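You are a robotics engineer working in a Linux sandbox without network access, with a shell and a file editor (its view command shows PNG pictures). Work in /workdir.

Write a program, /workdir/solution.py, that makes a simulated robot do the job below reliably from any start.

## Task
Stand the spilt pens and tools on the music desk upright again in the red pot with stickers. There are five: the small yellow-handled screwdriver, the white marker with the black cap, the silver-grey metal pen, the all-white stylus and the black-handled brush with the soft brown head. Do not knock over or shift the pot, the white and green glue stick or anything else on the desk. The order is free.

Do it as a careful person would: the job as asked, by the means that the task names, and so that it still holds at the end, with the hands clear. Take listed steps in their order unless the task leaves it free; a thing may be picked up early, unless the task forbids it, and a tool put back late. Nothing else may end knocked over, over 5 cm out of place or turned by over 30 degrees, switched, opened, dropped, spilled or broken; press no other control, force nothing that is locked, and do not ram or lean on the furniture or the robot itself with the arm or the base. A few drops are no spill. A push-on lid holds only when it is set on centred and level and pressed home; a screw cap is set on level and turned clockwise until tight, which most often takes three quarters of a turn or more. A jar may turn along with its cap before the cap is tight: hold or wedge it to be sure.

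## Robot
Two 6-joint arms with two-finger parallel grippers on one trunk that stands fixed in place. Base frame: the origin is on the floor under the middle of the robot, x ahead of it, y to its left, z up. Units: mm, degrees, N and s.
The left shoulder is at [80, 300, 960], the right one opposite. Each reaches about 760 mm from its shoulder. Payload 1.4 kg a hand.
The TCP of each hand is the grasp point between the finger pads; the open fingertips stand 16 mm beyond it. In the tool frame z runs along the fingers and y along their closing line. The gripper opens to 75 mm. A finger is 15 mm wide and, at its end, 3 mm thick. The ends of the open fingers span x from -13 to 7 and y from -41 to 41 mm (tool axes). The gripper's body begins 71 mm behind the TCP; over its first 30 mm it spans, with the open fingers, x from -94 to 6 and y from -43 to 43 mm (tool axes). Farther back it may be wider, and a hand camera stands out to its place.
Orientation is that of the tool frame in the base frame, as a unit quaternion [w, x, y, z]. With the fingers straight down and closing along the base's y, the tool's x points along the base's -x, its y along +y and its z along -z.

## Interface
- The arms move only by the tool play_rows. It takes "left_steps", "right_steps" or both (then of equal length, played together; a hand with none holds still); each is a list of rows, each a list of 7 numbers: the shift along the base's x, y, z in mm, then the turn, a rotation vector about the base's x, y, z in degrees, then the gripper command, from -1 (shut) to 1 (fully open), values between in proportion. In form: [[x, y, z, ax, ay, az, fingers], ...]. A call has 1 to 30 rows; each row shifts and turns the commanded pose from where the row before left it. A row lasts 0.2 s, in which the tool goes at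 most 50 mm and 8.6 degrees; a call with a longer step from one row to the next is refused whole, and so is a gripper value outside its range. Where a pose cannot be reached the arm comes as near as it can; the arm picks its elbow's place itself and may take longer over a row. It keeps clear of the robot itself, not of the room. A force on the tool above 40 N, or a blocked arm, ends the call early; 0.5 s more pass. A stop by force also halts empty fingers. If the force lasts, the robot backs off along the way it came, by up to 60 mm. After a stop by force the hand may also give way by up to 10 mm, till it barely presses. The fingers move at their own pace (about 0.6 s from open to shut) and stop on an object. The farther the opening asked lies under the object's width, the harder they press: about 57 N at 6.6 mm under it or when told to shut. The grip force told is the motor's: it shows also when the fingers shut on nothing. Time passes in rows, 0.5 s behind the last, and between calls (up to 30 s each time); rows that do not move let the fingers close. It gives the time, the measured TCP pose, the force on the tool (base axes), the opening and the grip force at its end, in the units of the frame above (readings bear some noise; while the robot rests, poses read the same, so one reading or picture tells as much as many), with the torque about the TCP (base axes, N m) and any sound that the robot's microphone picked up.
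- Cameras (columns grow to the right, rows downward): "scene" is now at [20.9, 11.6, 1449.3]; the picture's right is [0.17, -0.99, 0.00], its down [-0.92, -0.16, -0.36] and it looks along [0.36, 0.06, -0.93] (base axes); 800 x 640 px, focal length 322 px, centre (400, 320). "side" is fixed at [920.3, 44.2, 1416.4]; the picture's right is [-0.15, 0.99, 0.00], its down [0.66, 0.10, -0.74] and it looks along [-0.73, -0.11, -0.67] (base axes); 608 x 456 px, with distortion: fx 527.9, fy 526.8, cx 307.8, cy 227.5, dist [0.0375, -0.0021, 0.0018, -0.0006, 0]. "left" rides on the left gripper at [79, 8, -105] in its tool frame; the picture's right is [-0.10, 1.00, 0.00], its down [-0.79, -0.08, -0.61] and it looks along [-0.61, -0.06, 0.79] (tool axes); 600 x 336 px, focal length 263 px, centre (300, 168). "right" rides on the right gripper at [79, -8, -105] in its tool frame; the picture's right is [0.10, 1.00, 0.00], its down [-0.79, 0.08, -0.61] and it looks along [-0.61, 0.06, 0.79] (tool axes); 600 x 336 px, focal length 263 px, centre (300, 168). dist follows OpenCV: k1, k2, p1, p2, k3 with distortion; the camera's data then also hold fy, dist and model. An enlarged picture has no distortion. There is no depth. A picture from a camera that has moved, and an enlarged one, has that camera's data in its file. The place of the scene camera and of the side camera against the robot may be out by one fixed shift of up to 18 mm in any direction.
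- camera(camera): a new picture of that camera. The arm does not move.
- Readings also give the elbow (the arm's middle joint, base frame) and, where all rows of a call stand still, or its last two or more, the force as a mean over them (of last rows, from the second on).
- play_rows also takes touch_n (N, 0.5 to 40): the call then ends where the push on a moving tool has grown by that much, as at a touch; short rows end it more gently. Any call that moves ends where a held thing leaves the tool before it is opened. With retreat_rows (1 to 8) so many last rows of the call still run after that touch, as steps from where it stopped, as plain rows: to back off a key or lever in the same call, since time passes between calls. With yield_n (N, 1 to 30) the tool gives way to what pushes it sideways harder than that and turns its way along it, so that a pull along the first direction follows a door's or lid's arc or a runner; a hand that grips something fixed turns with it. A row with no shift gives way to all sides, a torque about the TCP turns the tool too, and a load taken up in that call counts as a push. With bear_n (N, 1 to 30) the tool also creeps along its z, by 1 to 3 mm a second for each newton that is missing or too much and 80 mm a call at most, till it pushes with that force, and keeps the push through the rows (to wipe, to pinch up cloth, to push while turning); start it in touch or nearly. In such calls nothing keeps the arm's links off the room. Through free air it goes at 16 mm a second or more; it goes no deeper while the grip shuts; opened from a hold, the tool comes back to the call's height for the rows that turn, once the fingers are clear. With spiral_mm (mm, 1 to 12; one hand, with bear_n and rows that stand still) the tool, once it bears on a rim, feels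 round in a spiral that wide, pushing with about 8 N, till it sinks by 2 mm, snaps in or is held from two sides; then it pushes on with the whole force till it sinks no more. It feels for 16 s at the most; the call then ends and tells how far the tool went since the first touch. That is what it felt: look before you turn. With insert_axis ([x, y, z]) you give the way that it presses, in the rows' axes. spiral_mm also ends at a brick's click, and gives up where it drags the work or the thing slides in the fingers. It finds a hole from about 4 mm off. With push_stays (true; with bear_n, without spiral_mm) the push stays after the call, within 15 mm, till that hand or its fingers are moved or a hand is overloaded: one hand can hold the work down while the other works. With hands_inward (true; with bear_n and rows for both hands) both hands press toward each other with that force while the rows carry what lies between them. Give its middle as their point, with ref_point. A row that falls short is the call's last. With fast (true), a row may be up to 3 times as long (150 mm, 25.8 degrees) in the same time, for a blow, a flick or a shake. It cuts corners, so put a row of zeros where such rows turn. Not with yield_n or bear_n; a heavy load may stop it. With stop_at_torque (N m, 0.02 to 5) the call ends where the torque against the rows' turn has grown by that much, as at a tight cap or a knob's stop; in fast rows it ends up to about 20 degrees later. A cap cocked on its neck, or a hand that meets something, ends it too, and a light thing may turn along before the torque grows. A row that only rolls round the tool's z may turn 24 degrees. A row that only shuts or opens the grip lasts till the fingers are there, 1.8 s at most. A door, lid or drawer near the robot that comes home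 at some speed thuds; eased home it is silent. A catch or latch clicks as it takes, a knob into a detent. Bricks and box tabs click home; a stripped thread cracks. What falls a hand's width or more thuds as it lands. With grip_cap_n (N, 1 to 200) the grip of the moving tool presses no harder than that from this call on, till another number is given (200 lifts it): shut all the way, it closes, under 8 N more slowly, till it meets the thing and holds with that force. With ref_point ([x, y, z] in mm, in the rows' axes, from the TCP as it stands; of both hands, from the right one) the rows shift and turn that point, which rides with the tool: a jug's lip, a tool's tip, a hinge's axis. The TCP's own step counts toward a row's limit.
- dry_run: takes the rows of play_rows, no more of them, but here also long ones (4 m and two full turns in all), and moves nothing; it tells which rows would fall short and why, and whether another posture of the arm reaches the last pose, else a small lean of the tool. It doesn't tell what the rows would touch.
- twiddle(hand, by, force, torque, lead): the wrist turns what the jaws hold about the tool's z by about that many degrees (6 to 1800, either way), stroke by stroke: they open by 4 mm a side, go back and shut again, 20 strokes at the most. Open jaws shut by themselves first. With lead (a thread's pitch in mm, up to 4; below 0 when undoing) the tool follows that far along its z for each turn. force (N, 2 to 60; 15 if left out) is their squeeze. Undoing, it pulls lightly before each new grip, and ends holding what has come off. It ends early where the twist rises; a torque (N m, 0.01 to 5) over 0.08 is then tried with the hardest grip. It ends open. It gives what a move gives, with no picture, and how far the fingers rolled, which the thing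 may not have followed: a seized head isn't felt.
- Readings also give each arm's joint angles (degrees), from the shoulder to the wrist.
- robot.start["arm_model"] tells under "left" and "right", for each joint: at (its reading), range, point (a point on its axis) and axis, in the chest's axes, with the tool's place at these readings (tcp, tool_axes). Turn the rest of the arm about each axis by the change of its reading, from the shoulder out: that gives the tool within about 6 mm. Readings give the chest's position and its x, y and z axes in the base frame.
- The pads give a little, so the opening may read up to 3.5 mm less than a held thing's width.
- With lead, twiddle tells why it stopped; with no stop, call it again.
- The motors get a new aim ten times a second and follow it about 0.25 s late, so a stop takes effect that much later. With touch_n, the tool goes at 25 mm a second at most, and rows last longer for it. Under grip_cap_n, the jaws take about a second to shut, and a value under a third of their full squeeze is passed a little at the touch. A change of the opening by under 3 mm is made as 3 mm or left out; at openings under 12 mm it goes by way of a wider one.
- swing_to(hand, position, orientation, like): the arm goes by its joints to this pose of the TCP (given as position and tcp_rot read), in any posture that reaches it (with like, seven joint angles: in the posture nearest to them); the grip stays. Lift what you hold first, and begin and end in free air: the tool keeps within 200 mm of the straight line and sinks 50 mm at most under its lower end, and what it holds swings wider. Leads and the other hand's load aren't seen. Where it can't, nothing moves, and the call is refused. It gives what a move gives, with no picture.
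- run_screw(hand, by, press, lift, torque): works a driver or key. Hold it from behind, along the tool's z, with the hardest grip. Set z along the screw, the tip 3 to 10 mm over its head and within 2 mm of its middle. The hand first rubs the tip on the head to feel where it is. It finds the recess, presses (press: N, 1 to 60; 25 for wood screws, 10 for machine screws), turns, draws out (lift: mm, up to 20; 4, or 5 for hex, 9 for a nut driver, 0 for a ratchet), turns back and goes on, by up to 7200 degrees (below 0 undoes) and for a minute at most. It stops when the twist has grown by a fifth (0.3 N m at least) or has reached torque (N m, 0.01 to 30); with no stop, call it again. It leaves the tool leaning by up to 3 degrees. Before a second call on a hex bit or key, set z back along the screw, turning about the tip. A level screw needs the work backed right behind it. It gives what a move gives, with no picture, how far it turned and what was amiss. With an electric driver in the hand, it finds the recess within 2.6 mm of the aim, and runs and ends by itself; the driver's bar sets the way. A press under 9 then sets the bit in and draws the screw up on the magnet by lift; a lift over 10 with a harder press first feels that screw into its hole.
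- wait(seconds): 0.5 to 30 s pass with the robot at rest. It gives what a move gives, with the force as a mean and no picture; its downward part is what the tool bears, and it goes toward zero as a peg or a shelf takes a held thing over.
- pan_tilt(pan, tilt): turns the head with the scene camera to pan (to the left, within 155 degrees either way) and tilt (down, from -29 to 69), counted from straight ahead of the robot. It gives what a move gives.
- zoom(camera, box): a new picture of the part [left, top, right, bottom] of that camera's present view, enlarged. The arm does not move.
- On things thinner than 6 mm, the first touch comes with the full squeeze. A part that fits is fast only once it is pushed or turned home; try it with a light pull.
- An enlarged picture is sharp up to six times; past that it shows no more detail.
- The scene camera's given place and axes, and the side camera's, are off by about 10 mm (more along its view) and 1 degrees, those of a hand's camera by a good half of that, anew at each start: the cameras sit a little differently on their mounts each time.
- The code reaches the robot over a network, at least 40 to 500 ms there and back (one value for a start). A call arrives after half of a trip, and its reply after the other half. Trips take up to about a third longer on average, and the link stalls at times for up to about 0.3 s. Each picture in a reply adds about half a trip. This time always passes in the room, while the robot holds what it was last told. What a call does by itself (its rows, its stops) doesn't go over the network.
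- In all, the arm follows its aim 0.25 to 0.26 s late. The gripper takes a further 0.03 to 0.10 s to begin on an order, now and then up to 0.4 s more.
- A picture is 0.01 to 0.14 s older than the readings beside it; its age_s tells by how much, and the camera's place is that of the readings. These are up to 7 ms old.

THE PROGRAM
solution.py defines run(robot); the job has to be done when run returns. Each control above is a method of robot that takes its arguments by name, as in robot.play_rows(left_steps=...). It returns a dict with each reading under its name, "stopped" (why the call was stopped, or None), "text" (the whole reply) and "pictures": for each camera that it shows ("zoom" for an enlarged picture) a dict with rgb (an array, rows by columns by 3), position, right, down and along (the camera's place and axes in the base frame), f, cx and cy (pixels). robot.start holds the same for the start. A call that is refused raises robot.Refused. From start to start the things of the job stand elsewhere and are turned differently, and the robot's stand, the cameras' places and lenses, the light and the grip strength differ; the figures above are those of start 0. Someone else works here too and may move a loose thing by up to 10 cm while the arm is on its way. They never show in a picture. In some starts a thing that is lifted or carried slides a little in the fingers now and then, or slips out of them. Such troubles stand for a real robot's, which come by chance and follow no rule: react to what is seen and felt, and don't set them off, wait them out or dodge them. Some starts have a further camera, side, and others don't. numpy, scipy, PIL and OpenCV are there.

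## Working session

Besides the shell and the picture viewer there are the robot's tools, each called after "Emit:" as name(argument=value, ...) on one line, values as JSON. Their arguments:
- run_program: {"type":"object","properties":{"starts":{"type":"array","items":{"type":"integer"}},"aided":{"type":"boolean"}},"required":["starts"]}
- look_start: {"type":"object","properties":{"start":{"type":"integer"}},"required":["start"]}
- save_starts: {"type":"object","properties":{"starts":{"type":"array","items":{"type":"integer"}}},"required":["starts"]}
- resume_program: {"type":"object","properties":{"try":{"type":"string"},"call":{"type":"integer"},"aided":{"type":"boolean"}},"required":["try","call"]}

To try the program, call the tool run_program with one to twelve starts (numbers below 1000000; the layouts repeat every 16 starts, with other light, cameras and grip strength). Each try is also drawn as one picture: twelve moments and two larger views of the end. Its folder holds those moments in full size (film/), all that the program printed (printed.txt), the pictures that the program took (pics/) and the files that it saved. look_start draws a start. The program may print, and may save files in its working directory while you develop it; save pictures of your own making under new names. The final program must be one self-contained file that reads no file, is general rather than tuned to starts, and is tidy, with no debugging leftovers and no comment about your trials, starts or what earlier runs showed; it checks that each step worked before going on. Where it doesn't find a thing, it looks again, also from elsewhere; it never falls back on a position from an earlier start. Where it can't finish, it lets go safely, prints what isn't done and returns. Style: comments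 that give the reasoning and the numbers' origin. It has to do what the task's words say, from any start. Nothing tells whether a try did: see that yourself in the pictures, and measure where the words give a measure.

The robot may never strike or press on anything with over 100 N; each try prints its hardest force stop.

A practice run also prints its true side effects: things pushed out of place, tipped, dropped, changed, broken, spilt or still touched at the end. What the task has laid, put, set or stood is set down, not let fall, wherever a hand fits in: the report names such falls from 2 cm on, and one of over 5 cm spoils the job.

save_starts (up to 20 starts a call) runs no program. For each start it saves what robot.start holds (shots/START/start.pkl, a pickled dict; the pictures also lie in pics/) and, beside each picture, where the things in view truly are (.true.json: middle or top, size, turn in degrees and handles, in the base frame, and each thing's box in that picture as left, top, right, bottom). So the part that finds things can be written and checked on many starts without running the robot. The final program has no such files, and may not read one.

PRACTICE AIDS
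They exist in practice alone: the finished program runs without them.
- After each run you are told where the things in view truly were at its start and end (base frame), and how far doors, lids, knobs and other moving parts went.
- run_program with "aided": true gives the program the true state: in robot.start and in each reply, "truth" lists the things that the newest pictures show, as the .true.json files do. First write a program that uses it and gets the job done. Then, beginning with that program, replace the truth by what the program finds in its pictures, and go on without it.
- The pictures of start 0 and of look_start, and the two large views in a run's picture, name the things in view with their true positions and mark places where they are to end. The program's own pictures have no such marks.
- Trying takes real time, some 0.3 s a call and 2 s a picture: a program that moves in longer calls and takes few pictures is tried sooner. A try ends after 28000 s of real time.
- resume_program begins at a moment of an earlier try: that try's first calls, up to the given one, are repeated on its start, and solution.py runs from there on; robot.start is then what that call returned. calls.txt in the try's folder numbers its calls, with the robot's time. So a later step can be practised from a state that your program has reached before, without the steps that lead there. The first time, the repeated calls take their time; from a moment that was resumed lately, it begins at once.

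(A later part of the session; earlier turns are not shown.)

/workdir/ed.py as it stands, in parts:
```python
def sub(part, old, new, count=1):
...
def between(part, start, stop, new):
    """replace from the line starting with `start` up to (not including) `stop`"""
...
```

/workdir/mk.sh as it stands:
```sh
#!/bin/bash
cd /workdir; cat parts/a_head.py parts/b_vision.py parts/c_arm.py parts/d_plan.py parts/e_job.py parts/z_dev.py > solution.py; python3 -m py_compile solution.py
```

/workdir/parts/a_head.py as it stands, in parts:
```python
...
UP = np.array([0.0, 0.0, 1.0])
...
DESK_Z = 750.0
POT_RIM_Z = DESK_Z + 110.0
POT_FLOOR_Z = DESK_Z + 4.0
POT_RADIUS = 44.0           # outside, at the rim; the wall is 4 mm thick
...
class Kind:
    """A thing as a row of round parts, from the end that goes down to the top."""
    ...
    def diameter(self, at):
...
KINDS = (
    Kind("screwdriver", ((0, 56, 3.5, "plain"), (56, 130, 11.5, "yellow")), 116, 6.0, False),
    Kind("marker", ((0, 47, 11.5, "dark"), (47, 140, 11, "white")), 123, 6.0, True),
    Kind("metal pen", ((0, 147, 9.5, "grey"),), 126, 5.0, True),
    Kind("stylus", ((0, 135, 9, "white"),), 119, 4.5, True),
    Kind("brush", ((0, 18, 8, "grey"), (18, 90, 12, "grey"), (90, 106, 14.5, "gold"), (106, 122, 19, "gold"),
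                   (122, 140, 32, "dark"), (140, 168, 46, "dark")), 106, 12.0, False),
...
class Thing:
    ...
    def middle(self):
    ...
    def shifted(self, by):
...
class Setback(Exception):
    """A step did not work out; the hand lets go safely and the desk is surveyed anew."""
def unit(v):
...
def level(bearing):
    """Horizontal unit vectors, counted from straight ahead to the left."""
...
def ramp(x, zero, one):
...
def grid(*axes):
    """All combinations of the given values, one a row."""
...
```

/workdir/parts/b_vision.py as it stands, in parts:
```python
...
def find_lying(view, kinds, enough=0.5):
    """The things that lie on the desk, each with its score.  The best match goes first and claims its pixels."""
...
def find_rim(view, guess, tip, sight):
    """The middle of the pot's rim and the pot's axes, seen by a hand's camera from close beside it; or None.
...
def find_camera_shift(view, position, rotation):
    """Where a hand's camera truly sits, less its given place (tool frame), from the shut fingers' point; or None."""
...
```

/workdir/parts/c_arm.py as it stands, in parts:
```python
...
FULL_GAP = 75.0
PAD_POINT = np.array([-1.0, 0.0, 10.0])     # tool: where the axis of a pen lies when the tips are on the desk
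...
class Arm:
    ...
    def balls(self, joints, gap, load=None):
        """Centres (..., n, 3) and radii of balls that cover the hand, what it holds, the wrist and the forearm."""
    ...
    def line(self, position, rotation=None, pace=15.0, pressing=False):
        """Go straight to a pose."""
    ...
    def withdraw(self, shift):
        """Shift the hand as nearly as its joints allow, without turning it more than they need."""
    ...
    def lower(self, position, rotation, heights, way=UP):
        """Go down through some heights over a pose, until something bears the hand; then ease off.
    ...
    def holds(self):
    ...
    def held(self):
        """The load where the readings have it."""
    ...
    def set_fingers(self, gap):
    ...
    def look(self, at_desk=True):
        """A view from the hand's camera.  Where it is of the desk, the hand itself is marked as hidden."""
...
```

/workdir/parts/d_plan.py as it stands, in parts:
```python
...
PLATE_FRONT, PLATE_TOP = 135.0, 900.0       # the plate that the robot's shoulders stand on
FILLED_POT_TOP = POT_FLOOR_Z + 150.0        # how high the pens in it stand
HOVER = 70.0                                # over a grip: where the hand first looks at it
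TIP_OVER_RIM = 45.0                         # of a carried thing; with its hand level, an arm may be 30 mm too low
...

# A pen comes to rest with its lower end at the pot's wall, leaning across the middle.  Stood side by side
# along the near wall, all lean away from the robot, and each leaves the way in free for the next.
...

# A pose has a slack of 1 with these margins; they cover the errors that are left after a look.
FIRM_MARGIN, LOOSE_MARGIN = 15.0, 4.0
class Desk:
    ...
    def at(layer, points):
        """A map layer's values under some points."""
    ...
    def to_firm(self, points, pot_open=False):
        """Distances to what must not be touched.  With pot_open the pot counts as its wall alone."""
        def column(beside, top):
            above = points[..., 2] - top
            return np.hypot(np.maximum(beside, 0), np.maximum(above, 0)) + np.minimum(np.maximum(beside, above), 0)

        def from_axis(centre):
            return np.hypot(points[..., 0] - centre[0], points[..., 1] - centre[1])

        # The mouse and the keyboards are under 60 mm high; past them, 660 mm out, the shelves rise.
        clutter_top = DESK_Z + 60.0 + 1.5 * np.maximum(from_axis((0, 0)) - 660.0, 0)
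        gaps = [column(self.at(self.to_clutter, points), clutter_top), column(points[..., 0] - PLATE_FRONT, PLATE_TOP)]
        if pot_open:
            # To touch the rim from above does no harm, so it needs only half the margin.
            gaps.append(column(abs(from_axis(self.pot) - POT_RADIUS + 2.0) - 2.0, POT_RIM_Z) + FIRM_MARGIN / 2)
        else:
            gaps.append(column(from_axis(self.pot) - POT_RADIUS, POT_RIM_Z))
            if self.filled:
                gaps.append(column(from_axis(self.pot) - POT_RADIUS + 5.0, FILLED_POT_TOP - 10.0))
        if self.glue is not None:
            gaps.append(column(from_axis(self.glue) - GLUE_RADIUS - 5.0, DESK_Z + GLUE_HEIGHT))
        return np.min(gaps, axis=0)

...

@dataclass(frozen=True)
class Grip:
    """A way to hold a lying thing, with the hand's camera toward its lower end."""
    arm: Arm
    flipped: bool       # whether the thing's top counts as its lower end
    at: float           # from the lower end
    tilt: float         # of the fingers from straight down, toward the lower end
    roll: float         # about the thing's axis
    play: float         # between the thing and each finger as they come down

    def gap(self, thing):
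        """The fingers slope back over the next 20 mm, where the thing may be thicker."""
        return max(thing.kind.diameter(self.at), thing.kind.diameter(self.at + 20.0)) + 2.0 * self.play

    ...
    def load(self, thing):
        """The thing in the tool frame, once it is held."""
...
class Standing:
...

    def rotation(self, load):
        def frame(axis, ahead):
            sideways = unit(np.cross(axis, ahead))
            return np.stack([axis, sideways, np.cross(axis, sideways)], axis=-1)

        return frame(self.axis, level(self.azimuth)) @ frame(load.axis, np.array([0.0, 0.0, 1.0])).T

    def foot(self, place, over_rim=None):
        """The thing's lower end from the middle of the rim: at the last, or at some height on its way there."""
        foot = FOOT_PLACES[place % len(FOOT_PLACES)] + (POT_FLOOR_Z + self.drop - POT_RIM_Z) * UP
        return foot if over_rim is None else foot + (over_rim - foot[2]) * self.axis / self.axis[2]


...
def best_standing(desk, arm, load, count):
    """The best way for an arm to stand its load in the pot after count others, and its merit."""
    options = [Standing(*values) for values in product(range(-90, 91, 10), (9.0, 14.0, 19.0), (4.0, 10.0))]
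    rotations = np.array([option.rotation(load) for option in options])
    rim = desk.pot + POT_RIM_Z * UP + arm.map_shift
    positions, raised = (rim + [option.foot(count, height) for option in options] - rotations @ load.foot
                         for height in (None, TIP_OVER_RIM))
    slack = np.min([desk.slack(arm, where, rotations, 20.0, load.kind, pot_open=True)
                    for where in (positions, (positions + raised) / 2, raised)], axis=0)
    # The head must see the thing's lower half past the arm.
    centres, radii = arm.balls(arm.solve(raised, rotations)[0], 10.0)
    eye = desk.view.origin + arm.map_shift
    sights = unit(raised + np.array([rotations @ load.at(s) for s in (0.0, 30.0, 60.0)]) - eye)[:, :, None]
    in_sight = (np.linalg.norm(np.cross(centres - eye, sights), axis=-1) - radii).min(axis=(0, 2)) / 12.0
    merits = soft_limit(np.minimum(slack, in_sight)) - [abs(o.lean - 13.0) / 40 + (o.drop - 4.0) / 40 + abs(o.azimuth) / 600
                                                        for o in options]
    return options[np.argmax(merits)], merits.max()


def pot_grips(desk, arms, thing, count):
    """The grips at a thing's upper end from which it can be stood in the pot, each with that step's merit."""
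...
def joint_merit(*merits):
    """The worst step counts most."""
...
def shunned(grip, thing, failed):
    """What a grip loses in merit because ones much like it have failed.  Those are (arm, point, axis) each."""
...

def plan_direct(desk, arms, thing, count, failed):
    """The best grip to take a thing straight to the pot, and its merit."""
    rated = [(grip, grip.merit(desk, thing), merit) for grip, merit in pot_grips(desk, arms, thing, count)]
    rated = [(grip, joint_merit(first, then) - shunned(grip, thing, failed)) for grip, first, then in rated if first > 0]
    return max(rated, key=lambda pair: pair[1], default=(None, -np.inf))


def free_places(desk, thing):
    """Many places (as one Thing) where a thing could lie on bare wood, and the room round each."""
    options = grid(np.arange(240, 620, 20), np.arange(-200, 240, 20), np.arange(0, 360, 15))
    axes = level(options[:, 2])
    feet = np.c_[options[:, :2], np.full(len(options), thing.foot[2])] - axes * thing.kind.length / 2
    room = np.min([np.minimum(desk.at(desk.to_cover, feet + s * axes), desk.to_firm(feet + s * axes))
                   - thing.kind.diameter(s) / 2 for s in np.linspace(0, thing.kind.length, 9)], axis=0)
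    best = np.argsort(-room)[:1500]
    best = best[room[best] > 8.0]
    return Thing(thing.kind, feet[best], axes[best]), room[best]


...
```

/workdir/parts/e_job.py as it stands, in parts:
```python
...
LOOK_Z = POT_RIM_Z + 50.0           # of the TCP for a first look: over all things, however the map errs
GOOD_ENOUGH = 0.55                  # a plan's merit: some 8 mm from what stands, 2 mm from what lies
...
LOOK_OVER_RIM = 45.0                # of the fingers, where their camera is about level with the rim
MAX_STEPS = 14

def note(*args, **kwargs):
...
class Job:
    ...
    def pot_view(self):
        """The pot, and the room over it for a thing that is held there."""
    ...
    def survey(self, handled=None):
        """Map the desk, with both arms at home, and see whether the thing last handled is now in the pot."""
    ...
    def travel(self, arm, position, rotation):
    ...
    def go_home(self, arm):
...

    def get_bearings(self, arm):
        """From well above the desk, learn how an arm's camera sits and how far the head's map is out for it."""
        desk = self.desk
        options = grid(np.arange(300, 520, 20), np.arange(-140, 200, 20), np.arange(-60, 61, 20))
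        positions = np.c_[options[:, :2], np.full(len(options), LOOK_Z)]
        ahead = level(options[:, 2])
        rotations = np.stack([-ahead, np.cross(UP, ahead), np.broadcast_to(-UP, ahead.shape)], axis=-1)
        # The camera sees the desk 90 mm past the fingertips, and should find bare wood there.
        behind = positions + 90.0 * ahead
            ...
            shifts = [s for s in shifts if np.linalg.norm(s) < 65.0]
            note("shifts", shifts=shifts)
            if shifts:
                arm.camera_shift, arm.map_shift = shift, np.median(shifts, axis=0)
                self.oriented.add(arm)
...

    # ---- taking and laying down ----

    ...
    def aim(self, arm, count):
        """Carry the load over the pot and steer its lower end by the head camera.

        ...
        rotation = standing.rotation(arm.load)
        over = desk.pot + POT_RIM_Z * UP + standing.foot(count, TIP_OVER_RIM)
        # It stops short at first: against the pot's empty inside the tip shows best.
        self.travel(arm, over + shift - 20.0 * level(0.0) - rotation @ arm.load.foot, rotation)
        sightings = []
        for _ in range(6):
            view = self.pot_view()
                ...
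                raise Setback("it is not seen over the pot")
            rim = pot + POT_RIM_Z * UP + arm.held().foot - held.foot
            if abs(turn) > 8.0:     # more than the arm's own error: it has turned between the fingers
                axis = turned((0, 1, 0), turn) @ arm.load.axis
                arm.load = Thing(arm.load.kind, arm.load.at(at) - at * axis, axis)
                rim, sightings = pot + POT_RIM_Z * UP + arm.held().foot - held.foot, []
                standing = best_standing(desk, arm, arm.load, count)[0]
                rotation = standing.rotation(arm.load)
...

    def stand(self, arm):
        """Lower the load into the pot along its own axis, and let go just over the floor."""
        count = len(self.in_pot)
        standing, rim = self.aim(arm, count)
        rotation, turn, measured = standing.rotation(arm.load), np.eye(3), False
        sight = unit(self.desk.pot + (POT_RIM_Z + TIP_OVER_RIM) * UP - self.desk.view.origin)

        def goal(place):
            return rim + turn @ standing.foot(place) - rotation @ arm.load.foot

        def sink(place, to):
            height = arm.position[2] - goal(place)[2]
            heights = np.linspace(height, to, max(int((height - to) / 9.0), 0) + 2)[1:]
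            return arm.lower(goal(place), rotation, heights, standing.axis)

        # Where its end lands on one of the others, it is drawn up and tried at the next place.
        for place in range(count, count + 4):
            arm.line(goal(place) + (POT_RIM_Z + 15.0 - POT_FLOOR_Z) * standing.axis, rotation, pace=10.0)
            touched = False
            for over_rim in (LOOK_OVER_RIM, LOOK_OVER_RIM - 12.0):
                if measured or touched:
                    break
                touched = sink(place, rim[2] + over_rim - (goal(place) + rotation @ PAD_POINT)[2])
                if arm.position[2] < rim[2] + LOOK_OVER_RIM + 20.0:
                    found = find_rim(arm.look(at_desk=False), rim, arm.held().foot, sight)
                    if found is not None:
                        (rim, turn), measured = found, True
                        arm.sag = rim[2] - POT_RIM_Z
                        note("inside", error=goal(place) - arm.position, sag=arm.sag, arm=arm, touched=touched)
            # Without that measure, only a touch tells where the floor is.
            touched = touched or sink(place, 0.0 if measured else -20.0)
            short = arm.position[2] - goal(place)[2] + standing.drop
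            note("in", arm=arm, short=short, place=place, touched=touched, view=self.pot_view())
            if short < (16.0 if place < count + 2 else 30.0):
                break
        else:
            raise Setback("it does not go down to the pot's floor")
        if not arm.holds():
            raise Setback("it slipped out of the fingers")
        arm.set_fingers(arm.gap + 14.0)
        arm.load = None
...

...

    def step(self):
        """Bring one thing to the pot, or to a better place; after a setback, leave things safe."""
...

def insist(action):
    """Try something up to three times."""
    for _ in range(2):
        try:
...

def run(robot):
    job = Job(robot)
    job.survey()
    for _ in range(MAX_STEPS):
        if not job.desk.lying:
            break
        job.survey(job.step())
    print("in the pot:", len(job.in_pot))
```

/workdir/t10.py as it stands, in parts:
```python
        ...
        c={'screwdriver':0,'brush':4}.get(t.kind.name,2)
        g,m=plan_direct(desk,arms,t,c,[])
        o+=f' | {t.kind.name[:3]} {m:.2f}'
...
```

```bash
cd /workdir && cat > e4.py <<'E'
from ed import *
between('a_head','    Kind("brush"',')\n\n\n@dataclass','''    Kind("brush", ((0, 22, 8, "grey"), (22, 95, 12, "grey"), (95, 111, 14.5, "gold"), (111, 127, 19, "gold"),
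                   (127, 145, 32, "dark"), (145, 173, 46, "dark")), 112, 12.0, False),
''')
between('d_plan','# A pen comes to rest','# A pose has a slack','''# A pen comes to rest with its lower end at the pot's wall, leaning across the middle.  Stood side by side along
# the near wall, all lean to the far side, and each leaves the way in free for the next.  From the pot's axis:
FOOT_PLACES = np.array([(-22, 0, 0), (-20, 12, 0), (-20, -12, 0), (-10, 21, 0), (-10, -21, 0)], float)
FAR_SIDE = np.array([22.0, 0.0, 0.0])
RELEASE = 12.0                              # by how much the fingers open in the pot

''')
sub('d_plan','column(from_axis(self.pot) - POT_RADIUS + 5.0, FILLED_POT_TOP - 10.0)','column(from_axis(self.pot + FAR_SIDE) - POT_RADIUS + 4.0, FILLED_POT_TOP)')
sub('d_plan','FILLED_POT_TOP = POT_FLOOR_Z + 150.0 ','FILLED_POT_TOP = POT_FLOOR_Z + 140.0 ')
between('d_plan','''@dataclass(frozen=True)
class Standing:''','    def rotation(self, load)','''@dataclass(frozen=True)
class Standing:
    """A way to hold a thing in the pot."""
    place: int          # among FOOT_PLACES
    azimuth: float      # where the fingers point
    lean: float         # of the thing's top, toward the far side
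    drop: float         # of its lower end to the pot's floor, since a tip that presses on it drags the pot along

    @property
    def axis(self):
        return unit(UP + np.tan(np.radians(self.lean)) * unit(FAR_SIDE - FOOT_PLACES[self.place]))

''')
sub('d_plan','def foot(self, place, over_rim=None):','def foot(self, over_rim=None):')
sub('d_plan','FOOT_PLACES[place % len(FOOT_PLACES)] +','FOOT_PLACES[self.place] +')
sub('d_plan','[Standing(*values) for values in product(range(-90, 91, 10), (9.0, 14.0, 19.0), (4.0, 10.0))]','[Standing(count, *values) for values in product(range(-90, 91, 10), (9.0, 14.0, 19.0), (6.0, 11.0))]')
sub('d_plan','option.foot(count, height)','option.foot(height)')
sub('d_plan','''    slack = np.min([desk.slack(arm, where, rotations, 20.0, load.kind, pot_open=True)''','''    gap = load.kind.diameter(load.kind.grip) + RELEASE
    slack = np.min([desk.slack(arm, where, rotations, gap, load.kind, pot_open=True)''')
sub('d_plan','(o.drop - 4.0) / 40','(o.drop - 6.0) / 40')
sub('e_job','standing.foot(count, TIP_OVER_RIM)','standing.foot(TIP_OVER_RIM)',2)
sub('e_job','''                rim, sightings = pot + POT_RIM_Z * UP + arm.held().foot - held.foot, []
''','''                sightings = []
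''')
sub('e_job','''            rim = pot + POT_RIM_Z * UP + arm.held().foot - held.foot
            if abs''','''            if abs''')
sub('e_job','''            position = rim + standing.foot(TIP''','''            rim = pot + POT_RIM_Z * UP + arm.held().foot - held.foot
            position = rim + standing.foot(TIP''')
between('e_job','    def stand(self, arm):','    def step(self):','''    def stand(self, arm):
        """Lower the load into the pot along its own axis, and let go just over the floor."""
        standing, rim = self.aim(arm, len(self.in_pot))
        sight = unit(self.desk.pot + (POT_RIM_Z + TIP_OVER_RIM) * UP - self.desk.view.origin)
        pot_axes, measured = np.eye(3), False

        def goal():
            rotation = standing.rotation(arm.load)
            return rim + pot_axes @ standing.foot() - rotation @ arm.load.foot, rotation

        def sink(to):
            height = arm.position[2] - goal()[0][2]
            return arm.lower(*goal(), np.linspace(height, to, max(int((height - to) / 9.0), 0) + 2)[1:], standing.axis)

        # Where its end lands on one of the others, it is drawn up and tried at the next place.
        for allowed in (16.0, 16.0, 30.0, 30.0):
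            arm.line(goal()[0] + (POT_RIM_Z + 15.0 - POT_FLOOR_Z) * standing.axis, goal()[1], pace=10.0)
            touched = False
            for over_rim in (LOOK_OVER_RIM, LOOK_OVER_RIM - 12.0):
                if measured or touched:
                    break
                touched = sink(rim[2] + over_rim - (goal()[0] + goal()[1] @ PAD_POINT)[2])
                if arm.position[2] < rim[2] + LOOK_OVER_RIM + 20.0:
                    found = find_rim(arm.look(at_desk=False), rim, arm.held().foot, sight)
                    if found is not None:
                        (rim, pot_axes), measured = found, True
                        arm.sag = rim[2] - POT_RIM_Z
                        note("inside", error=goal()[0] - arm.position, sag=arm.sag, arm=arm, touched=touched)
            # Without that measure, only a touch tells where the floor is.
            touched = touched or sink(0.0 if measured else -25.0)
            over_floor = arm.position[2] - goal()[0][2] + standing.drop
            note("in", arm=arm, short=over_floor, place=standing.place, touched=touched, view=self.pot_view())
            if over_floor < allowed:
                break
            arm.line(goal()[0] + (POT_RIM_Z + 15.0 - POT_FLOOR_Z) * standing.axis, goal()[1], pace=10.0)
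            standing = replace(standing, place=(standing.place + 3) % len(FOOT_PLACES))
        else:
            raise Setback("it does not go down to the pot's floor")
        if not arm.holds():
            raise Setback("it slipped out of the fingers")
        arm.set_fingers(arm.gap + RELEASE)
        arm.load = None
        self.desk.filled = True
        arm.withdraw(10.0 * UP - 5.0 * level(standing.azimuth))
        arm.withdraw(25.0 * UP - 45.0 * level(standing.azimuth))

    # ---- the order of things ----

    def choose(self):
        """The next thing, the grip for it, and where to lay it first (None: it goes straight to the pot)."""
        plans = []
        for names in TURNS:
            for planner, cost in ((plan_direct, 0.0), (plan_move, 0.15)):
                for thing in (thing for thing in self.desk.lying if thing.kind.name in names):
                    grip, place, merit = planner(self.desk, self.arms, thing, len(self.in_pot), self.failed)
                    plans.append((merit - cost, thing, grip, place))
                note("plans", plans=[(t.kind.name, g, m) for m, t, g, _ in plans])
                merit, *best = max(plans, key=lambda plan: plan[0], default=(-np.inf,))
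                if merit >= GOOD_ENOUGH:
                    note("choice", thing=best[0], grip=best[1], place=best[2], merit=merit)
                    return best
        if merit == -np.inf:
            raise Setback("no hand has room to take what is left")
        note("choice", thing=best[0], grip=best[1], place=best[2], merit=merit)
        return best

''')
sub('e_job','''MAX_STEPS = 14''','''MAX_STEPS = 20
# The short screwdriver is best put in first and the brush, whose head is in the way, last.
TURNS = (("screwdriver",), ("marker", "metal pen", "stylus"), ("brush",))''')
between('d_plan','def plan_direct','def free_places','''def plan_direct(desk, arms, thing, count, failed):
    """The best grip to take a thing straight to the pot, no place to lay it first, and the merit."""
    rated = [(grip, grip.merit(desk, thing), merit) for grip, merit in pot_grips(desk, arms, thing, count)]
    plans = [(grip, None, joint_merit(first, then) - shunned(grip, thing, failed)) for grip, first, then in rated if first > 0]
    return max(plans, key=lambda plan: plan[2], default=(None, None, -np.inf))


''')
between('e_job','    def get_bearings','    # ---- taking and laying','''    def lookouts(self, arm):
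        """Poses well above the desk, the ways that the camera faces from them, and their slack."""
        options = grid(np.arange(300, 560, 20), np.arange(-160, 200, 20), np.arange(-80, 81, 20))
        positions = np.c_[options[:, :2], np.full(len(options), LOOK_Z)]
        ahead = level(options[:, 2])
        rotations = np.stack([-ahead, np.cross(UP, ahead), np.broadcast_to(-UP, ahead.shape)], axis=-1)
        return positions, rotations, ahead, self.desk.slack(arm, positions, rotations, 0.0, None)

    def get_bearings(self, arm):
        """From well above the desk, learn how an arm's camera sits and how far the head's map is out for it."""
        desk = self.desk
        positions, rotations, ahead, slack = self.lookouts(arm)
        # The camera sees the desk 90 mm past the fingertips, and should find bare wood there.
        behind = positions + 90.0 * ahead
        merits = np.minimum(np.minimum(slack / 2, desk.at(desk.to_cover, behind) / 30), 1.0)
        for thing in desk.lying:
            off = np.linalg.norm((thing.middle - positions + 20.0 * ahead)[:, :2], axis=1)
            merits += 0.1 * ramp(off, 220.0, 60.0)
        arm.set_fingers(0.0)
        for _ in range(3):
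            best = np.argmax(merits)
            merits[np.linalg.norm(behind - behind[best], axis=1) < 35.0] = -np.inf
            self.travel(arm, positions[best], rotations[best])
            arm.camera_shift = np.zeros(3)
            view = arm.look()
            shift = find_camera_shift(view, arm.position, arm.rotation)
            note("bearings", arm=arm, view=view, shift=shift)
            if shift is None:
                continue
            view.origin = view.origin + arm.rotation @ shift
            pairs = product(find_lying(view, [thing.kind for thing in desk.lying], 0.4), desk.lying)
            shifts = [seen.middle - mapped.middle for (seen, _), mapped in pairs if seen.kind is mapped.kind]
            shifts = [s for s in shifts if np.linalg.norm(s) < 65.0]
            note("shifts", shifts=shifts)
            if shifts:
                arm.camera_shift, arm.map_shift = shift, np.median(shifts, axis=0)
                self.oriented.add(arm)
                return
        raise Setback(f"the {arm.side} hand's camera does not bear out the map")

    def search(self):
        """Look with the hands for things that the head does not see: behind the pot, then over the whole desk."""
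        desk = self.desk
        missing = [kind for kind in KINDS if kind.name not in self.in_pot]
        behind_pot = desk.pot + 90.0 * unit(desk.pot)
        for spot, arm in product((behind_pot, np.array([400.0, 40.0, 0.0])), self.arms):
            if arm not in self.oriented and self.oriented:
                arm.map_shift = next(iter(self.oriented)).map_shift     # the head's own error is the most of it
            positions, rotations, ahead, slack = self.lookouts(arm)
            off = np.linalg.norm((positions + 30.0 * ahead - spot - arm.map_shift)[:, :2], axis=1)
            best = np.argmax(np.minimum(slack, 1.5) - off / 300)
            try:
                arm.set_fingers(FULL_GAP)
                self.travel(arm, positions[best], rotations[best])
                view = arm.look()
                desk.lying = [thing.shifted(-arm.map_shift) for thing, _ in find_lying(view, missing, 0.55)]
                note("search", arm=arm, view=view, found=desk.lying)
            except Setback as trouble:
                print(trouble)
            insist(lambda: self.go_home(arm))
            if desk.lying:
                return

''')
between('e_job','def run(robot):',None,'''def run(robot):
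    job = Job(robot)
    try:
        job.work()
    except (Setback, robot.Refused) as trouble:
        print("Giving up:", trouble)
        job.let_go()
    left = [kind.name for kind in KINDS if kind.name not in job.in_pot]
    print("Not in the pot: " + ", ".join(left) if left else "All five stand in the pot.")


''')
sub('e_job','''

def insist(action):''','''
    def work(self):
        insist(self.survey)
        for _ in range(MAX_STEPS):
            if len(self.in_pot) < len(KINDS) and not self.desk.lying:
                self.search()
            if not self.desk.lying:
                return
            handled = self.step()
            insist(lambda: self.survey(handled))

    def let_go(self):
        """Set down where it is whatever is still held, and lift the hands clear."""
        for arm in self.arms:
            try:
                if arm.holds():
                    lowest = arm.held().balls()[0][:, 2].min()
                    arm.lower(arm.position, arm.rotation, np.arange(-8.0, DESK_Z - lowest - 30.0, -8.0))
                    arm.set_fingers(arm.gap + RELEASE)
                    arm.load = None
                arm.withdraw(max(LOOK_Z - arm.position[2], 0.0) * UP)
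            except (Setback, self.robot.Refused) as trouble:
                print(trouble)


def insist(action):''')
E
python3 e4.py && ./mk.sh && sed -i 's/g,m=plan_direct/g,_,m=plan_direct/; s/desk=Desk(View(rb.start\[.pictures.\]\[.scene.\]),set(),False)/desk=Desk(View(rb.start["pictures"]["scene"]),set(),True)/' t10.py && python3 t10.py 1 3 4 9 10 14 15
```

```text
1 pot [ 552. -134.] | bru -inf =>0.53 | mar -inf =>0.75 | met 0.54 l-50 l14d11 =>0.79 | scr 1.16 r20 l14d6 | sty 0.58 l-40 l19d11
3 pot [ 376. -118.] | bru -inf =>0.72 | mar 1.00 r40 l14d6 | met 0.96 r40 l14d6 | scr -inf =>0.29 | sty 0.95 r40 l14d6
4 pot [ 462. -130.] | bru 0.42 l-50 l9d11 =>0.96 | mar 0.90 l-50 l14d6 | met 0.88 l-50 l14d6 | scr 0.51 l-50 l14d6 =>1.01 | sty 1.24 r30 l14d6
9 pot [474. -60.] | bru 0.50 r20 l14d6 =>1.00 | mar 0.62 l-40 l14d11 | met 0.89 l-40 l14d6 | scr 0.70 r30 l19d11 | sty 1.16 l-40 l14d6
10 pot [ 460. -107.] | bru -inf =>0.92 | mar 0.18 r30 l19d6 =>0.95 | met 0.77 r30 l19d6 | scr 0.67 l-50 l14d6 | sty 1.21 r30 l14d6
14 pot [544. -80.] | bru -inf =>0.69 | mar 0.91 l-40 l14d6 | met 0.84 l-40 l14d6 | scr 0.37 r30 l14d11 =>1.05 | sty 1.07 l-40 l14d6
15 pot [ 449. -109.] | bru 0.49 r40 l14d6 =>0.76 | mar 0.94 l-50 l14d6 | met 0.91 l-50 l14d6 | scr 0.69 l-50 l14d6 | sty 1.21 l-40 l14d6
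```

```bash
cd /workdir && ls && wc -l parts/* && cat mk.sh
```

```text
__pycache__
e1.py
e2.py
e3.py
e4.py
ed.py
ins.sh
kin.py
lg.sh
lib.py
m_scene.png
mk.sh
mont.py
parts
pics
runs
shots
solution.py
start0
t1.py
t10.py
t11.py
t12.py
t13.py
t14.py
t15.py
t16.py
t2.py
t3.py
t4.py
t5.py
t6.py
t7.py
t8.py
t9.py
v.png
v1.png
  129 parts/a_head.py
  390 parts/b_vision.py
  214 parts/c_arm.py
  329 parts/d_plan.py
  381 parts/e_job.py
   34 parts/xbase.py
   62 parts/z_dev.py
 1539 total
#!/bin/bash
cd /workdir; cat parts/a_head.py parts/b_vision.py parts/c_arm.py parts/d_plan.py parts/e_job.py parts/z_dev.py > solution.py; python3 -m py_compile solution.py
```

```bash
cd /workdir && cat parts/a_head.py parts/c_arm.py
```

```text
"""Stand five spilt pens and tools upright in the red pot.

The head camera maps the desk.  For each thing a planner picks an arm and a
grip at the upper end that can be reached and is clear of everything, both on
the desk and over the pot; a thing that has no such grip is first laid down
where it has one.  The hand's camera steers the fingers onto the thing, the head
camera steers its lower end into the pot, and it is lowered to the pot's floor
before the fingers open.

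Units are mm, degrees and N, in the base frame unless "tool" is said.
"""
from dataclasses import dataclass, replace
from itertools import product

import cv2
import numpy as np
from scipy.spatial.transform import Rotation

UP = np.array([0.0, 0.0, 1.0])

# Sizes of the desk and the things, measured in enlarged top views.
DESK_Z = 750.0
POT_RIM_Z = DESK_Z + 110.0
POT_FLOOR_Z = DESK_Z + 4.0
POT_RADIUS = 44.0           # outside, at the rim; the wall is 4 mm thick
POT_FOOT_RADIUS = 40.0
GLUE_RADIUS = 10.0
GLUE_HEIGHT = 86.0


@dataclass(frozen=True)
class Kind:
    """A thing as a row of round parts, from the end that goes down to the top."""
    name: str
    parts: tuple            # (from, to, diameter, colour) each
    grip: float             # where it is held for the pot, from its lower end
    axis_z: float           # height of its axis over the desk as it lies
    either_way: bool        # whether it may stand on either end

    @property
    def length(self):
        return self.parts[-1][1]

    def diameter(self, at):
        return next((d for _, to, d, _ in self.parts if at <= to), self.parts[-1][2])

    def reversed(self):
        parts = tuple((self.length - b, self.length - a, d, c) for a, b, d, c in self.parts[::-1])
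        return replace(self, parts=parts)


# The pot is 106 mm deep inside, so a grip 115 mm or more from the lower end
# keeps the fingers over the rim.  The brush is held at its ferrule, head up,
# and the screwdriver by its handle, blade down.
KINDS = (
    Kind("screwdriver", ((0, 56, 3.5, "plain"), (56, 130, 11.5, "yellow")), 116, 6.0, False),
    Kind("marker", ((0, 47, 11.5, "dark"), (47, 140, 11, "white")), 123, 6.0, True),
    Kind("metal pen", ((0, 147, 9.5, "grey"),), 126, 5.0, True),
    Kind("stylus", ((0, 135, 9, "white"),), 119, 4.5, True),
    Kind("brush", ((0, 22, 8, "grey"), (22, 95, 12, "grey"), (95, 111, 14.5, "gold"), (111, 127, 19, "gold"),
                   (127, 145, 32, "dark"), (145, 173, 46, "dark")), 112, 12.0, False),
)


@dataclass(frozen=True)
class Thing:
    """A thing somewhere: its lower end, and the unit vector from there to its top."""
    kind: Kind
    foot: np.ndarray
    axis: np.ndarray

    def at(self, distance):
        return self.foot + np.multiply.outer(distance, self.axis)

    @property
    def middle(self):
        return self.at(self.kind.length / 2)

    @property
    def bearing(self):
        return bearing_of(self.axis)

    def reversed(self):
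        return Thing(self.kind.reversed(), self.at(self.kind.length), -self.axis)

    def shifted(self, by):
        return replace(self, foot=self.foot + by)

    def balls(self):
        """Centres and radii of balls that fill it."""
        along = np.linspace(3, self.kind.length - 3, 20)
        return self.at(along), np.array([self.kind.diameter(s) / 2 for s in along])


class Setback(Exception):
    """A step did not work out; the hand lets go safely and the desk is surveyed anew."""


def unit(v):
    return v / np.linalg.norm(v, axis=-1, keepdims=True)


def level(bearing):
    """Horizontal unit vectors, counted from straight ahead to the left."""
    a = np.radians(bearing)
    return np.stack([np.cos(a), np.sin(a), np.zeros_like(a)], axis=-1)


def bearing_of(v):
    return np.degrees(np.arctan2(v[..., 1], v[..., 0]))


def wrapped(angle):
    return (angle + 180.0) % 360.0 - 180.0


def turned(axis, angle):
    return Rotation.from_rotvec(np.radians(angle) * np.asarray(axis)).as_matrix()


def ramp(x, zero, one):
    return np.clip((x - zero) / (one - zero), 0.0, 1.0)


def grid(*axes):
    """All combinations of the given values, one a row."""
    return np.stack(np.meshgrid(*axes, indexing="ij"), axis=-1).reshape(-1, len(axes)).astype(float)


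# --------------------------------------------------------------------------
# The arms
# --------------------------------------------------------------------------

# Link sizes, from robot.start["arm_model"].  Joints here: the arm's bearing,
# shoulder, elbow and wrist pitch, the wrist's swing to the left, and the roll.
SHOULDER_OUT, SHOULDER_Z = 20.0, 960.0
UPPER_ARM, FOREARM, WRIST_LINK = 264.0, 252.2, 74.0
FOREARM_ZERO = -103.76                      # the forearm's pitch with shoulder and elbow at 0
WRIST_IN_TOOL = np.array([-45.0, 0.0, -166.0])
JOINT_LOW = np.array([-140.0, -88.0, 2.0, -88.0, -88.0, -118.0])
JOINT_HIGH = np.array([140.0, 118.0, 175.0, 88.0, 88.0, 118.0])
# What a plan keeps in hand at each joint, and of the reach, for the corrections that the cameras call for.
JOINT_MARGIN, REACH_MARGIN = np.array([3.0, 3.0, 3.0, 4.0, 4.0, 8.0]), 15.0
# Friction leaves each joint this far behind its command (from the readings after slow moves).
JOINT_LAG = np.array([0.18, 0.65, 0.52, 0.33, 0.33, 0.24])

FULL_GAP = 75.0
PAD_POINT = np.array([-1.0, 0.0, 10.0])     # tool: where the axis of a pen lies when the tips are on the desk
TIP_CORNER = np.array([5.0, 0.0, 16.0])     # tool: the corner of the shut fingers that their camera sees foremost


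def hand_balls(gap):
    """Centres (tool frame) and radii of balls that cover the hand.

    A finger is a wedge: straight on the camera's side, sloping at 45 degrees
    on the other, and 3 mm thick at its end but 25 mm at its root.
    """
    finger = [(3, 14, 1.5), (-5, 14, 1.5), (4, 4, 2), (-12, 4, 2), (3, -8, 3), (-18, -8, 3), (0, -24, 7), (-27, -22, 7),
              (-3, -44, 11), (-25, -44, 11), (-44, -40, 9), (-62, -54, 10), (-84, -60, 10)]
    balls = [(x, side * (gap / 2 + r), z, r) for x, z, r in finger for side in (-1, 1)]
    balls += [(x, y, -82, 16) for x, y in product((-80, -56, -32, -8), (-29, 0, 29))]      # body
    balls += [(-45, 0, -120, 33), (-45, 0, -155, 33), (-82, 0, -108, 20)]                  # motor
    balls += [(x, 0, -119, 12) for x in (10, 32, 54)] + [(89, 0, -119, 24)]                # camera on its rod
    balls = np.array(balls, float)
    return balls[:, :3], balls[:, 3]


class Arm:
    """One arm: its geometry, and moves that allow for the joints' friction."""

    def __init__(self, robot, side):
        self.robot, self.side = robot, side
        point = robot.start["arm_model"][side]["point"][0]
        self.base = np.array([point[0], point[1], SHOULDER_Z])
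        self.read(robot.start)
        self.home = self.joints.copy()
        self.command = self.joints.copy()       # as far as it is known
        self.opening = FULL_GAP                 # as commanded
        self.load = None                        # the Thing it holds, in the tool frame
        self.camera_shift = np.zeros(3)         # tool: its camera's true place less the given one
        self.map_shift = np.zeros(3)            # add to places on the head's map to get this arm's
        self.sag = 5.0                          # how much lower than read it truly is at the pot
        self.wood = None                        # the desk's colour in its camera

    def read(self, reply):
        w, x, y, z = reply[f"{self.side}_tcp_rot"]
        self.position = np.array(reply[f"{self.side}_position"], float)
        self.rotation = Rotation.from_quat([x, y, z, w]).as_matrix()
        self.gap = reply[f"{self.side}_finger_gap"]
        self.joints = self.solve(self.position, self.rotation)[0]

    def chain(self, joints):
        """TCP, tool axes, elbow, wrist joint and wrist motor for joint angles (..., 6)."""
        bearing, shoulder, elbow, pitch, swing, roll = (np.radians(joints[..., [n]]) for n in range(6))
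        out = level(joints[..., 0])
        left = np.cross(UP, out)
        fore, link = shoulder + elbow + np.radians(FOREARM_ZERO), shoulder + elbow + pitch - np.pi / 2
        elbow_at = self.base + SHOULDER_OUT * out + UPPER_ARM * (np.sin(shoulder) * out + np.cos(shoulder) * UP)
        wrist_at = elbow_at + FOREARM * (np.cos(fore) * out - np.sin(fore) * UP)
        link_axis = np.cos(link) * out - np.sin(link) * UP
        z = np.cos(swing) * link_axis + np.sin(swing) * left
        unrolled_y = np.cos(swing) * left - np.sin(swing) * link_axis
        unrolled_x = np.cross(unrolled_y, z)
        x = np.cos(roll) * unrolled_x + np.sin(roll) * unrolled_y
        rotation = np.stack([x, np.cross(z, x), z], axis=-1)
        centre = wrist_at + WRIST_LINK * link_axis
        return centre - rotation @ WRIST_IN_TOOL, rotation, elbow_at, wrist_at, centre - 45.0 * unrolled_x

    def solve(self, position, rotation):
        """Joint angles for TCP poses, and how many margins are left to the nearest limit (under 0: out of reach)."""
        centre = position + rotation @ WRIST_IN_TOOL - self.base
        bearing = bearing_of(centre)
        out = level(bearing)
        left = np.cross(UP, out)
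        x, z = rotation[..., 0], rotation[..., 2]
        link = np.arctan2(-z[..., 2], (z * out).sum(-1))
        link = np.where(link < -np.pi / 2, link + 2 * np.pi, link)
        swing = np.arcsin(np.clip((z * left).sum(-1), -1, 1))
        link_axis = np.cos(link)[..., None] * out - np.sin(link)[..., None] * UP
        unrolled_y = np.cos(swing)[..., None] * left - np.sin(swing)[..., None] * link_axis
        roll = np.arctan2((x * unrolled_y).sum(-1), (x * np.cross(unrolled_y, z)).sum(-1))
        wrist = centre - WRIST_LINK * link_axis - SHOULDER_OUT * out
        ahead, height = (wrist * out).sum(-1), wrist[..., 2]
        span = np.hypot(ahead, height)
        at_shoulder = np.arccos(np.clip((UPPER_ARM**2 + span**2 - FOREARM**2) / (2 * UPPER_ARM * span), -1, 1))
        at_elbow = np.arccos(np.clip((UPPER_ARM**2 + FOREARM**2 - span**2) / (2 * UPPER_ARM * FOREARM), -1, 1))
        shoulder = np.degrees(np.arctan2(ahead, height) - at_shoulder)
        elbow = 90.0 - FOREARM_ZERO - np.degrees(at_elbow)
        joints = np.stack([bearing, shoulder, elbow, np.degrees(link) + 90.0 - shoulder - elbow,
                           np.degrees(swing), np.degrees(roll)], axis=-1)
        spare = (np.minimum(joints - JOINT_LOW, JOINT_HIGH - joints) / JOINT_MARGIN).min(axis=-1)
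        return joints, np.minimum(spare, (UPPER_ARM + FOREARM - span) / REACH_MARGIN)

    def balls(self, joints, gap, load=None):
        """Centres (..., n, 3) and radii of balls that cover the hand, what it holds, the wrist and the forearm."""
        position, rotation, elbow, wrist, motor = self.chain(joints)
        centres, radii = hand_balls(gap)
        if load is not None:
            centres, radii = (np.concatenate(pair) for pair in zip((centres, radii), load.balls()))
        centres = position[..., None, :] + centres @ np.swapaxes(rotation, -1, -2)
        links = [motor, (motor + wrist) / 2] + [wrist + share * (elbow - wrist) for share in (0, 0.25, 0.5, 0.75, 1)]
        return (np.concatenate([centres, np.stack(links, axis=-2)], axis=-2),
                np.concatenate([radii, [42, 42, 45, 38, 38, 38, 50]]))

    def play(self, steps):
        rows = np.c_[steps, np.full(len(steps), 2.0 * self.opening / FULL_GAP - 1.0)].tolist()
        reply = self.robot.play_rows(**{f"{self.side}_steps": rows})
        self.read(reply)
        # Lag and a touch together leave the hand under 25 mm from its command.
        short = np.linalg.norm(self.chain(self.command)[0] - self.position) > 30.0
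        if reply["stopped"] or short:
            self.command = self.joints.copy()
            raise Setback(f"the {self.side} arm stopped: {reply['stopped'] or 'it fell short'}")

    def follow(self, waypoints, pace=25.0, pressing=False):
        """Go through joint-space waypoints at up to pace mm a row.

        Each joint is commanded past its waypoint by its lag, in the way that it
        is moving.  Afterwards the readings correct what is believed of the
        command, unless the hand may be pressing on something.
        """
        commands, before = [self.command], self.joints
        for joints in waypoints:
            lag = JOINT_LAG * np.clip((joints - before) / 0.12, -1.0, 1.0)
            goal, before = np.clip(joints + lag, JOINT_LOW, JOINT_HIGH), joints
            shifts, turns = (np.linalg.norm(v, axis=1).max() for v in self.steps(np.linspace(commands[-1], goal, 21)))
            count = int(np.ceil(20 * max(shifts / pace, turns / min(7.5, pace / 4), 0.01)))
            commands += list(np.linspace(commands[-1], goal, count + 1)[1:])
        for first in range(0, len(commands) - 1, 30):
            part = np.array(commands[first:first + 31])
            self.command = part[-1]
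            self.play(np.hstack(self.steps(part)))
        if not pressing:
            excess = self.command - self.joints - lag
            slack = JOINT_LAG * 1.2 - abs(lag)
            self.command = self.command - 0.7 * (excess - np.clip(excess, -slack, slack))

    def steps(self, joints):
        """The TCP's shifts and turns from each row of joint angles to the next."""
        positions, rotations = self.chain(joints)[:2]
        turns = Rotation.from_matrix(rotations[1:] @ np.swapaxes(rotations[:-1], 1, 2)).as_rotvec()
        return np.diff(positions, axis=0), np.degrees(turns)

    def line(self, position, rotation=None, pace=15.0, pressing=False):
        """Go straight to a pose."""
        rotation = self.rotation if rotation is None else rotation
        turn = Rotation.from_matrix(rotation @ self.rotation.T).as_rotvec()
        count = int(max(np.linalg.norm(position - self.position) / (0.9 * pace), np.degrees(np.linalg.norm(turn)) / 5)) + 1
        shares = np.linspace(0, 1, count + 1)[1:, None]
        joints, spare = self.solve(self.position + shares * (position - self.position),
                                   Rotation.from_rotvec(shares * turn).as_matrix() @ self.rotation)
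        if spare[-1] < 0 or spare.min() < -0.5:
            raise Setback(f"the {self.side} arm cannot reach {position.round()}")
        self.follow(joints, pace, pressing)

    def withdraw(self, shift):
        """Shift the hand as nearly as its joints allow, without turning it more than they need."""
        shares = np.linspace(0, 1, int(np.linalg.norm(shift) / 10.0) + 2)[1:, None]
        joints = self.solve(self.position + shares * shift, np.broadcast_to(self.rotation, (len(shares), 3, 3)))[0]
        self.follow(np.clip(joints, JOINT_LOW + 1.0, JOINT_HIGH - 1.0), pace=12.0)

    def lower(self, position, rotation, heights, way=UP):
        """Go down through some heights over a pose, until something bears the hand; then ease off.

        The joints are soft, about 0.7 N a mm, so a touch shows as the hand
        lagging behind, long before the force tells.  Gives whether it touched.
        """
        for height in heights:
            self.line(position + height * way / way[2], rotation, pace=9.0, pressing=True)
            lag = self.position[2] - (position[2] + height)
            note("down", lag=lag, height=height, arm=self)
            if lag > 4.5:
                self.follow([self.joints], pressing=True)
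                return True
        return False

    def holds(self):
        return self.load is not None and self.gap > 3.0

    def held(self):
        """The load where the readings have it."""
        return Thing(self.load.kind, self.position + self.rotation @ self.load.foot, self.rotation @ self.load.axis)

    def set_fingers(self, gap):
        self.opening = gap
        self.play(np.zeros((2, 6)))

    def look(self, at_desk=True):
        """A view from the hand's camera.  Where it is of the desk, the hand itself is marked as hidden."""
        picture = self.robot.camera(camera=self.side)["pictures"][self.side]
        view = View(picture, None if at_desk else self.wood)
        self.wood = view.wood
        view.origin = view.origin + self.rotation @ self.camera_shift
        if not at_desk:
            return view
        for side in (-1, 1):
            finger = [(x, side * (self.gap / 2 + y), z) for x, z, thick in
                      ((6, 17, 4), (-7, 17, 4), (7, -45, 23), (-60, -45, 23)) for y in (0, thick)]
            view.seen[view.outline(self.position + finger @ self.rotation.T, 2)] = 0
        view.seen[view.outline(self.position + grid((-94, 7), (-65, 65), (-55, -75)) @ self.rotation.T, 2)] = 0
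        return view
```

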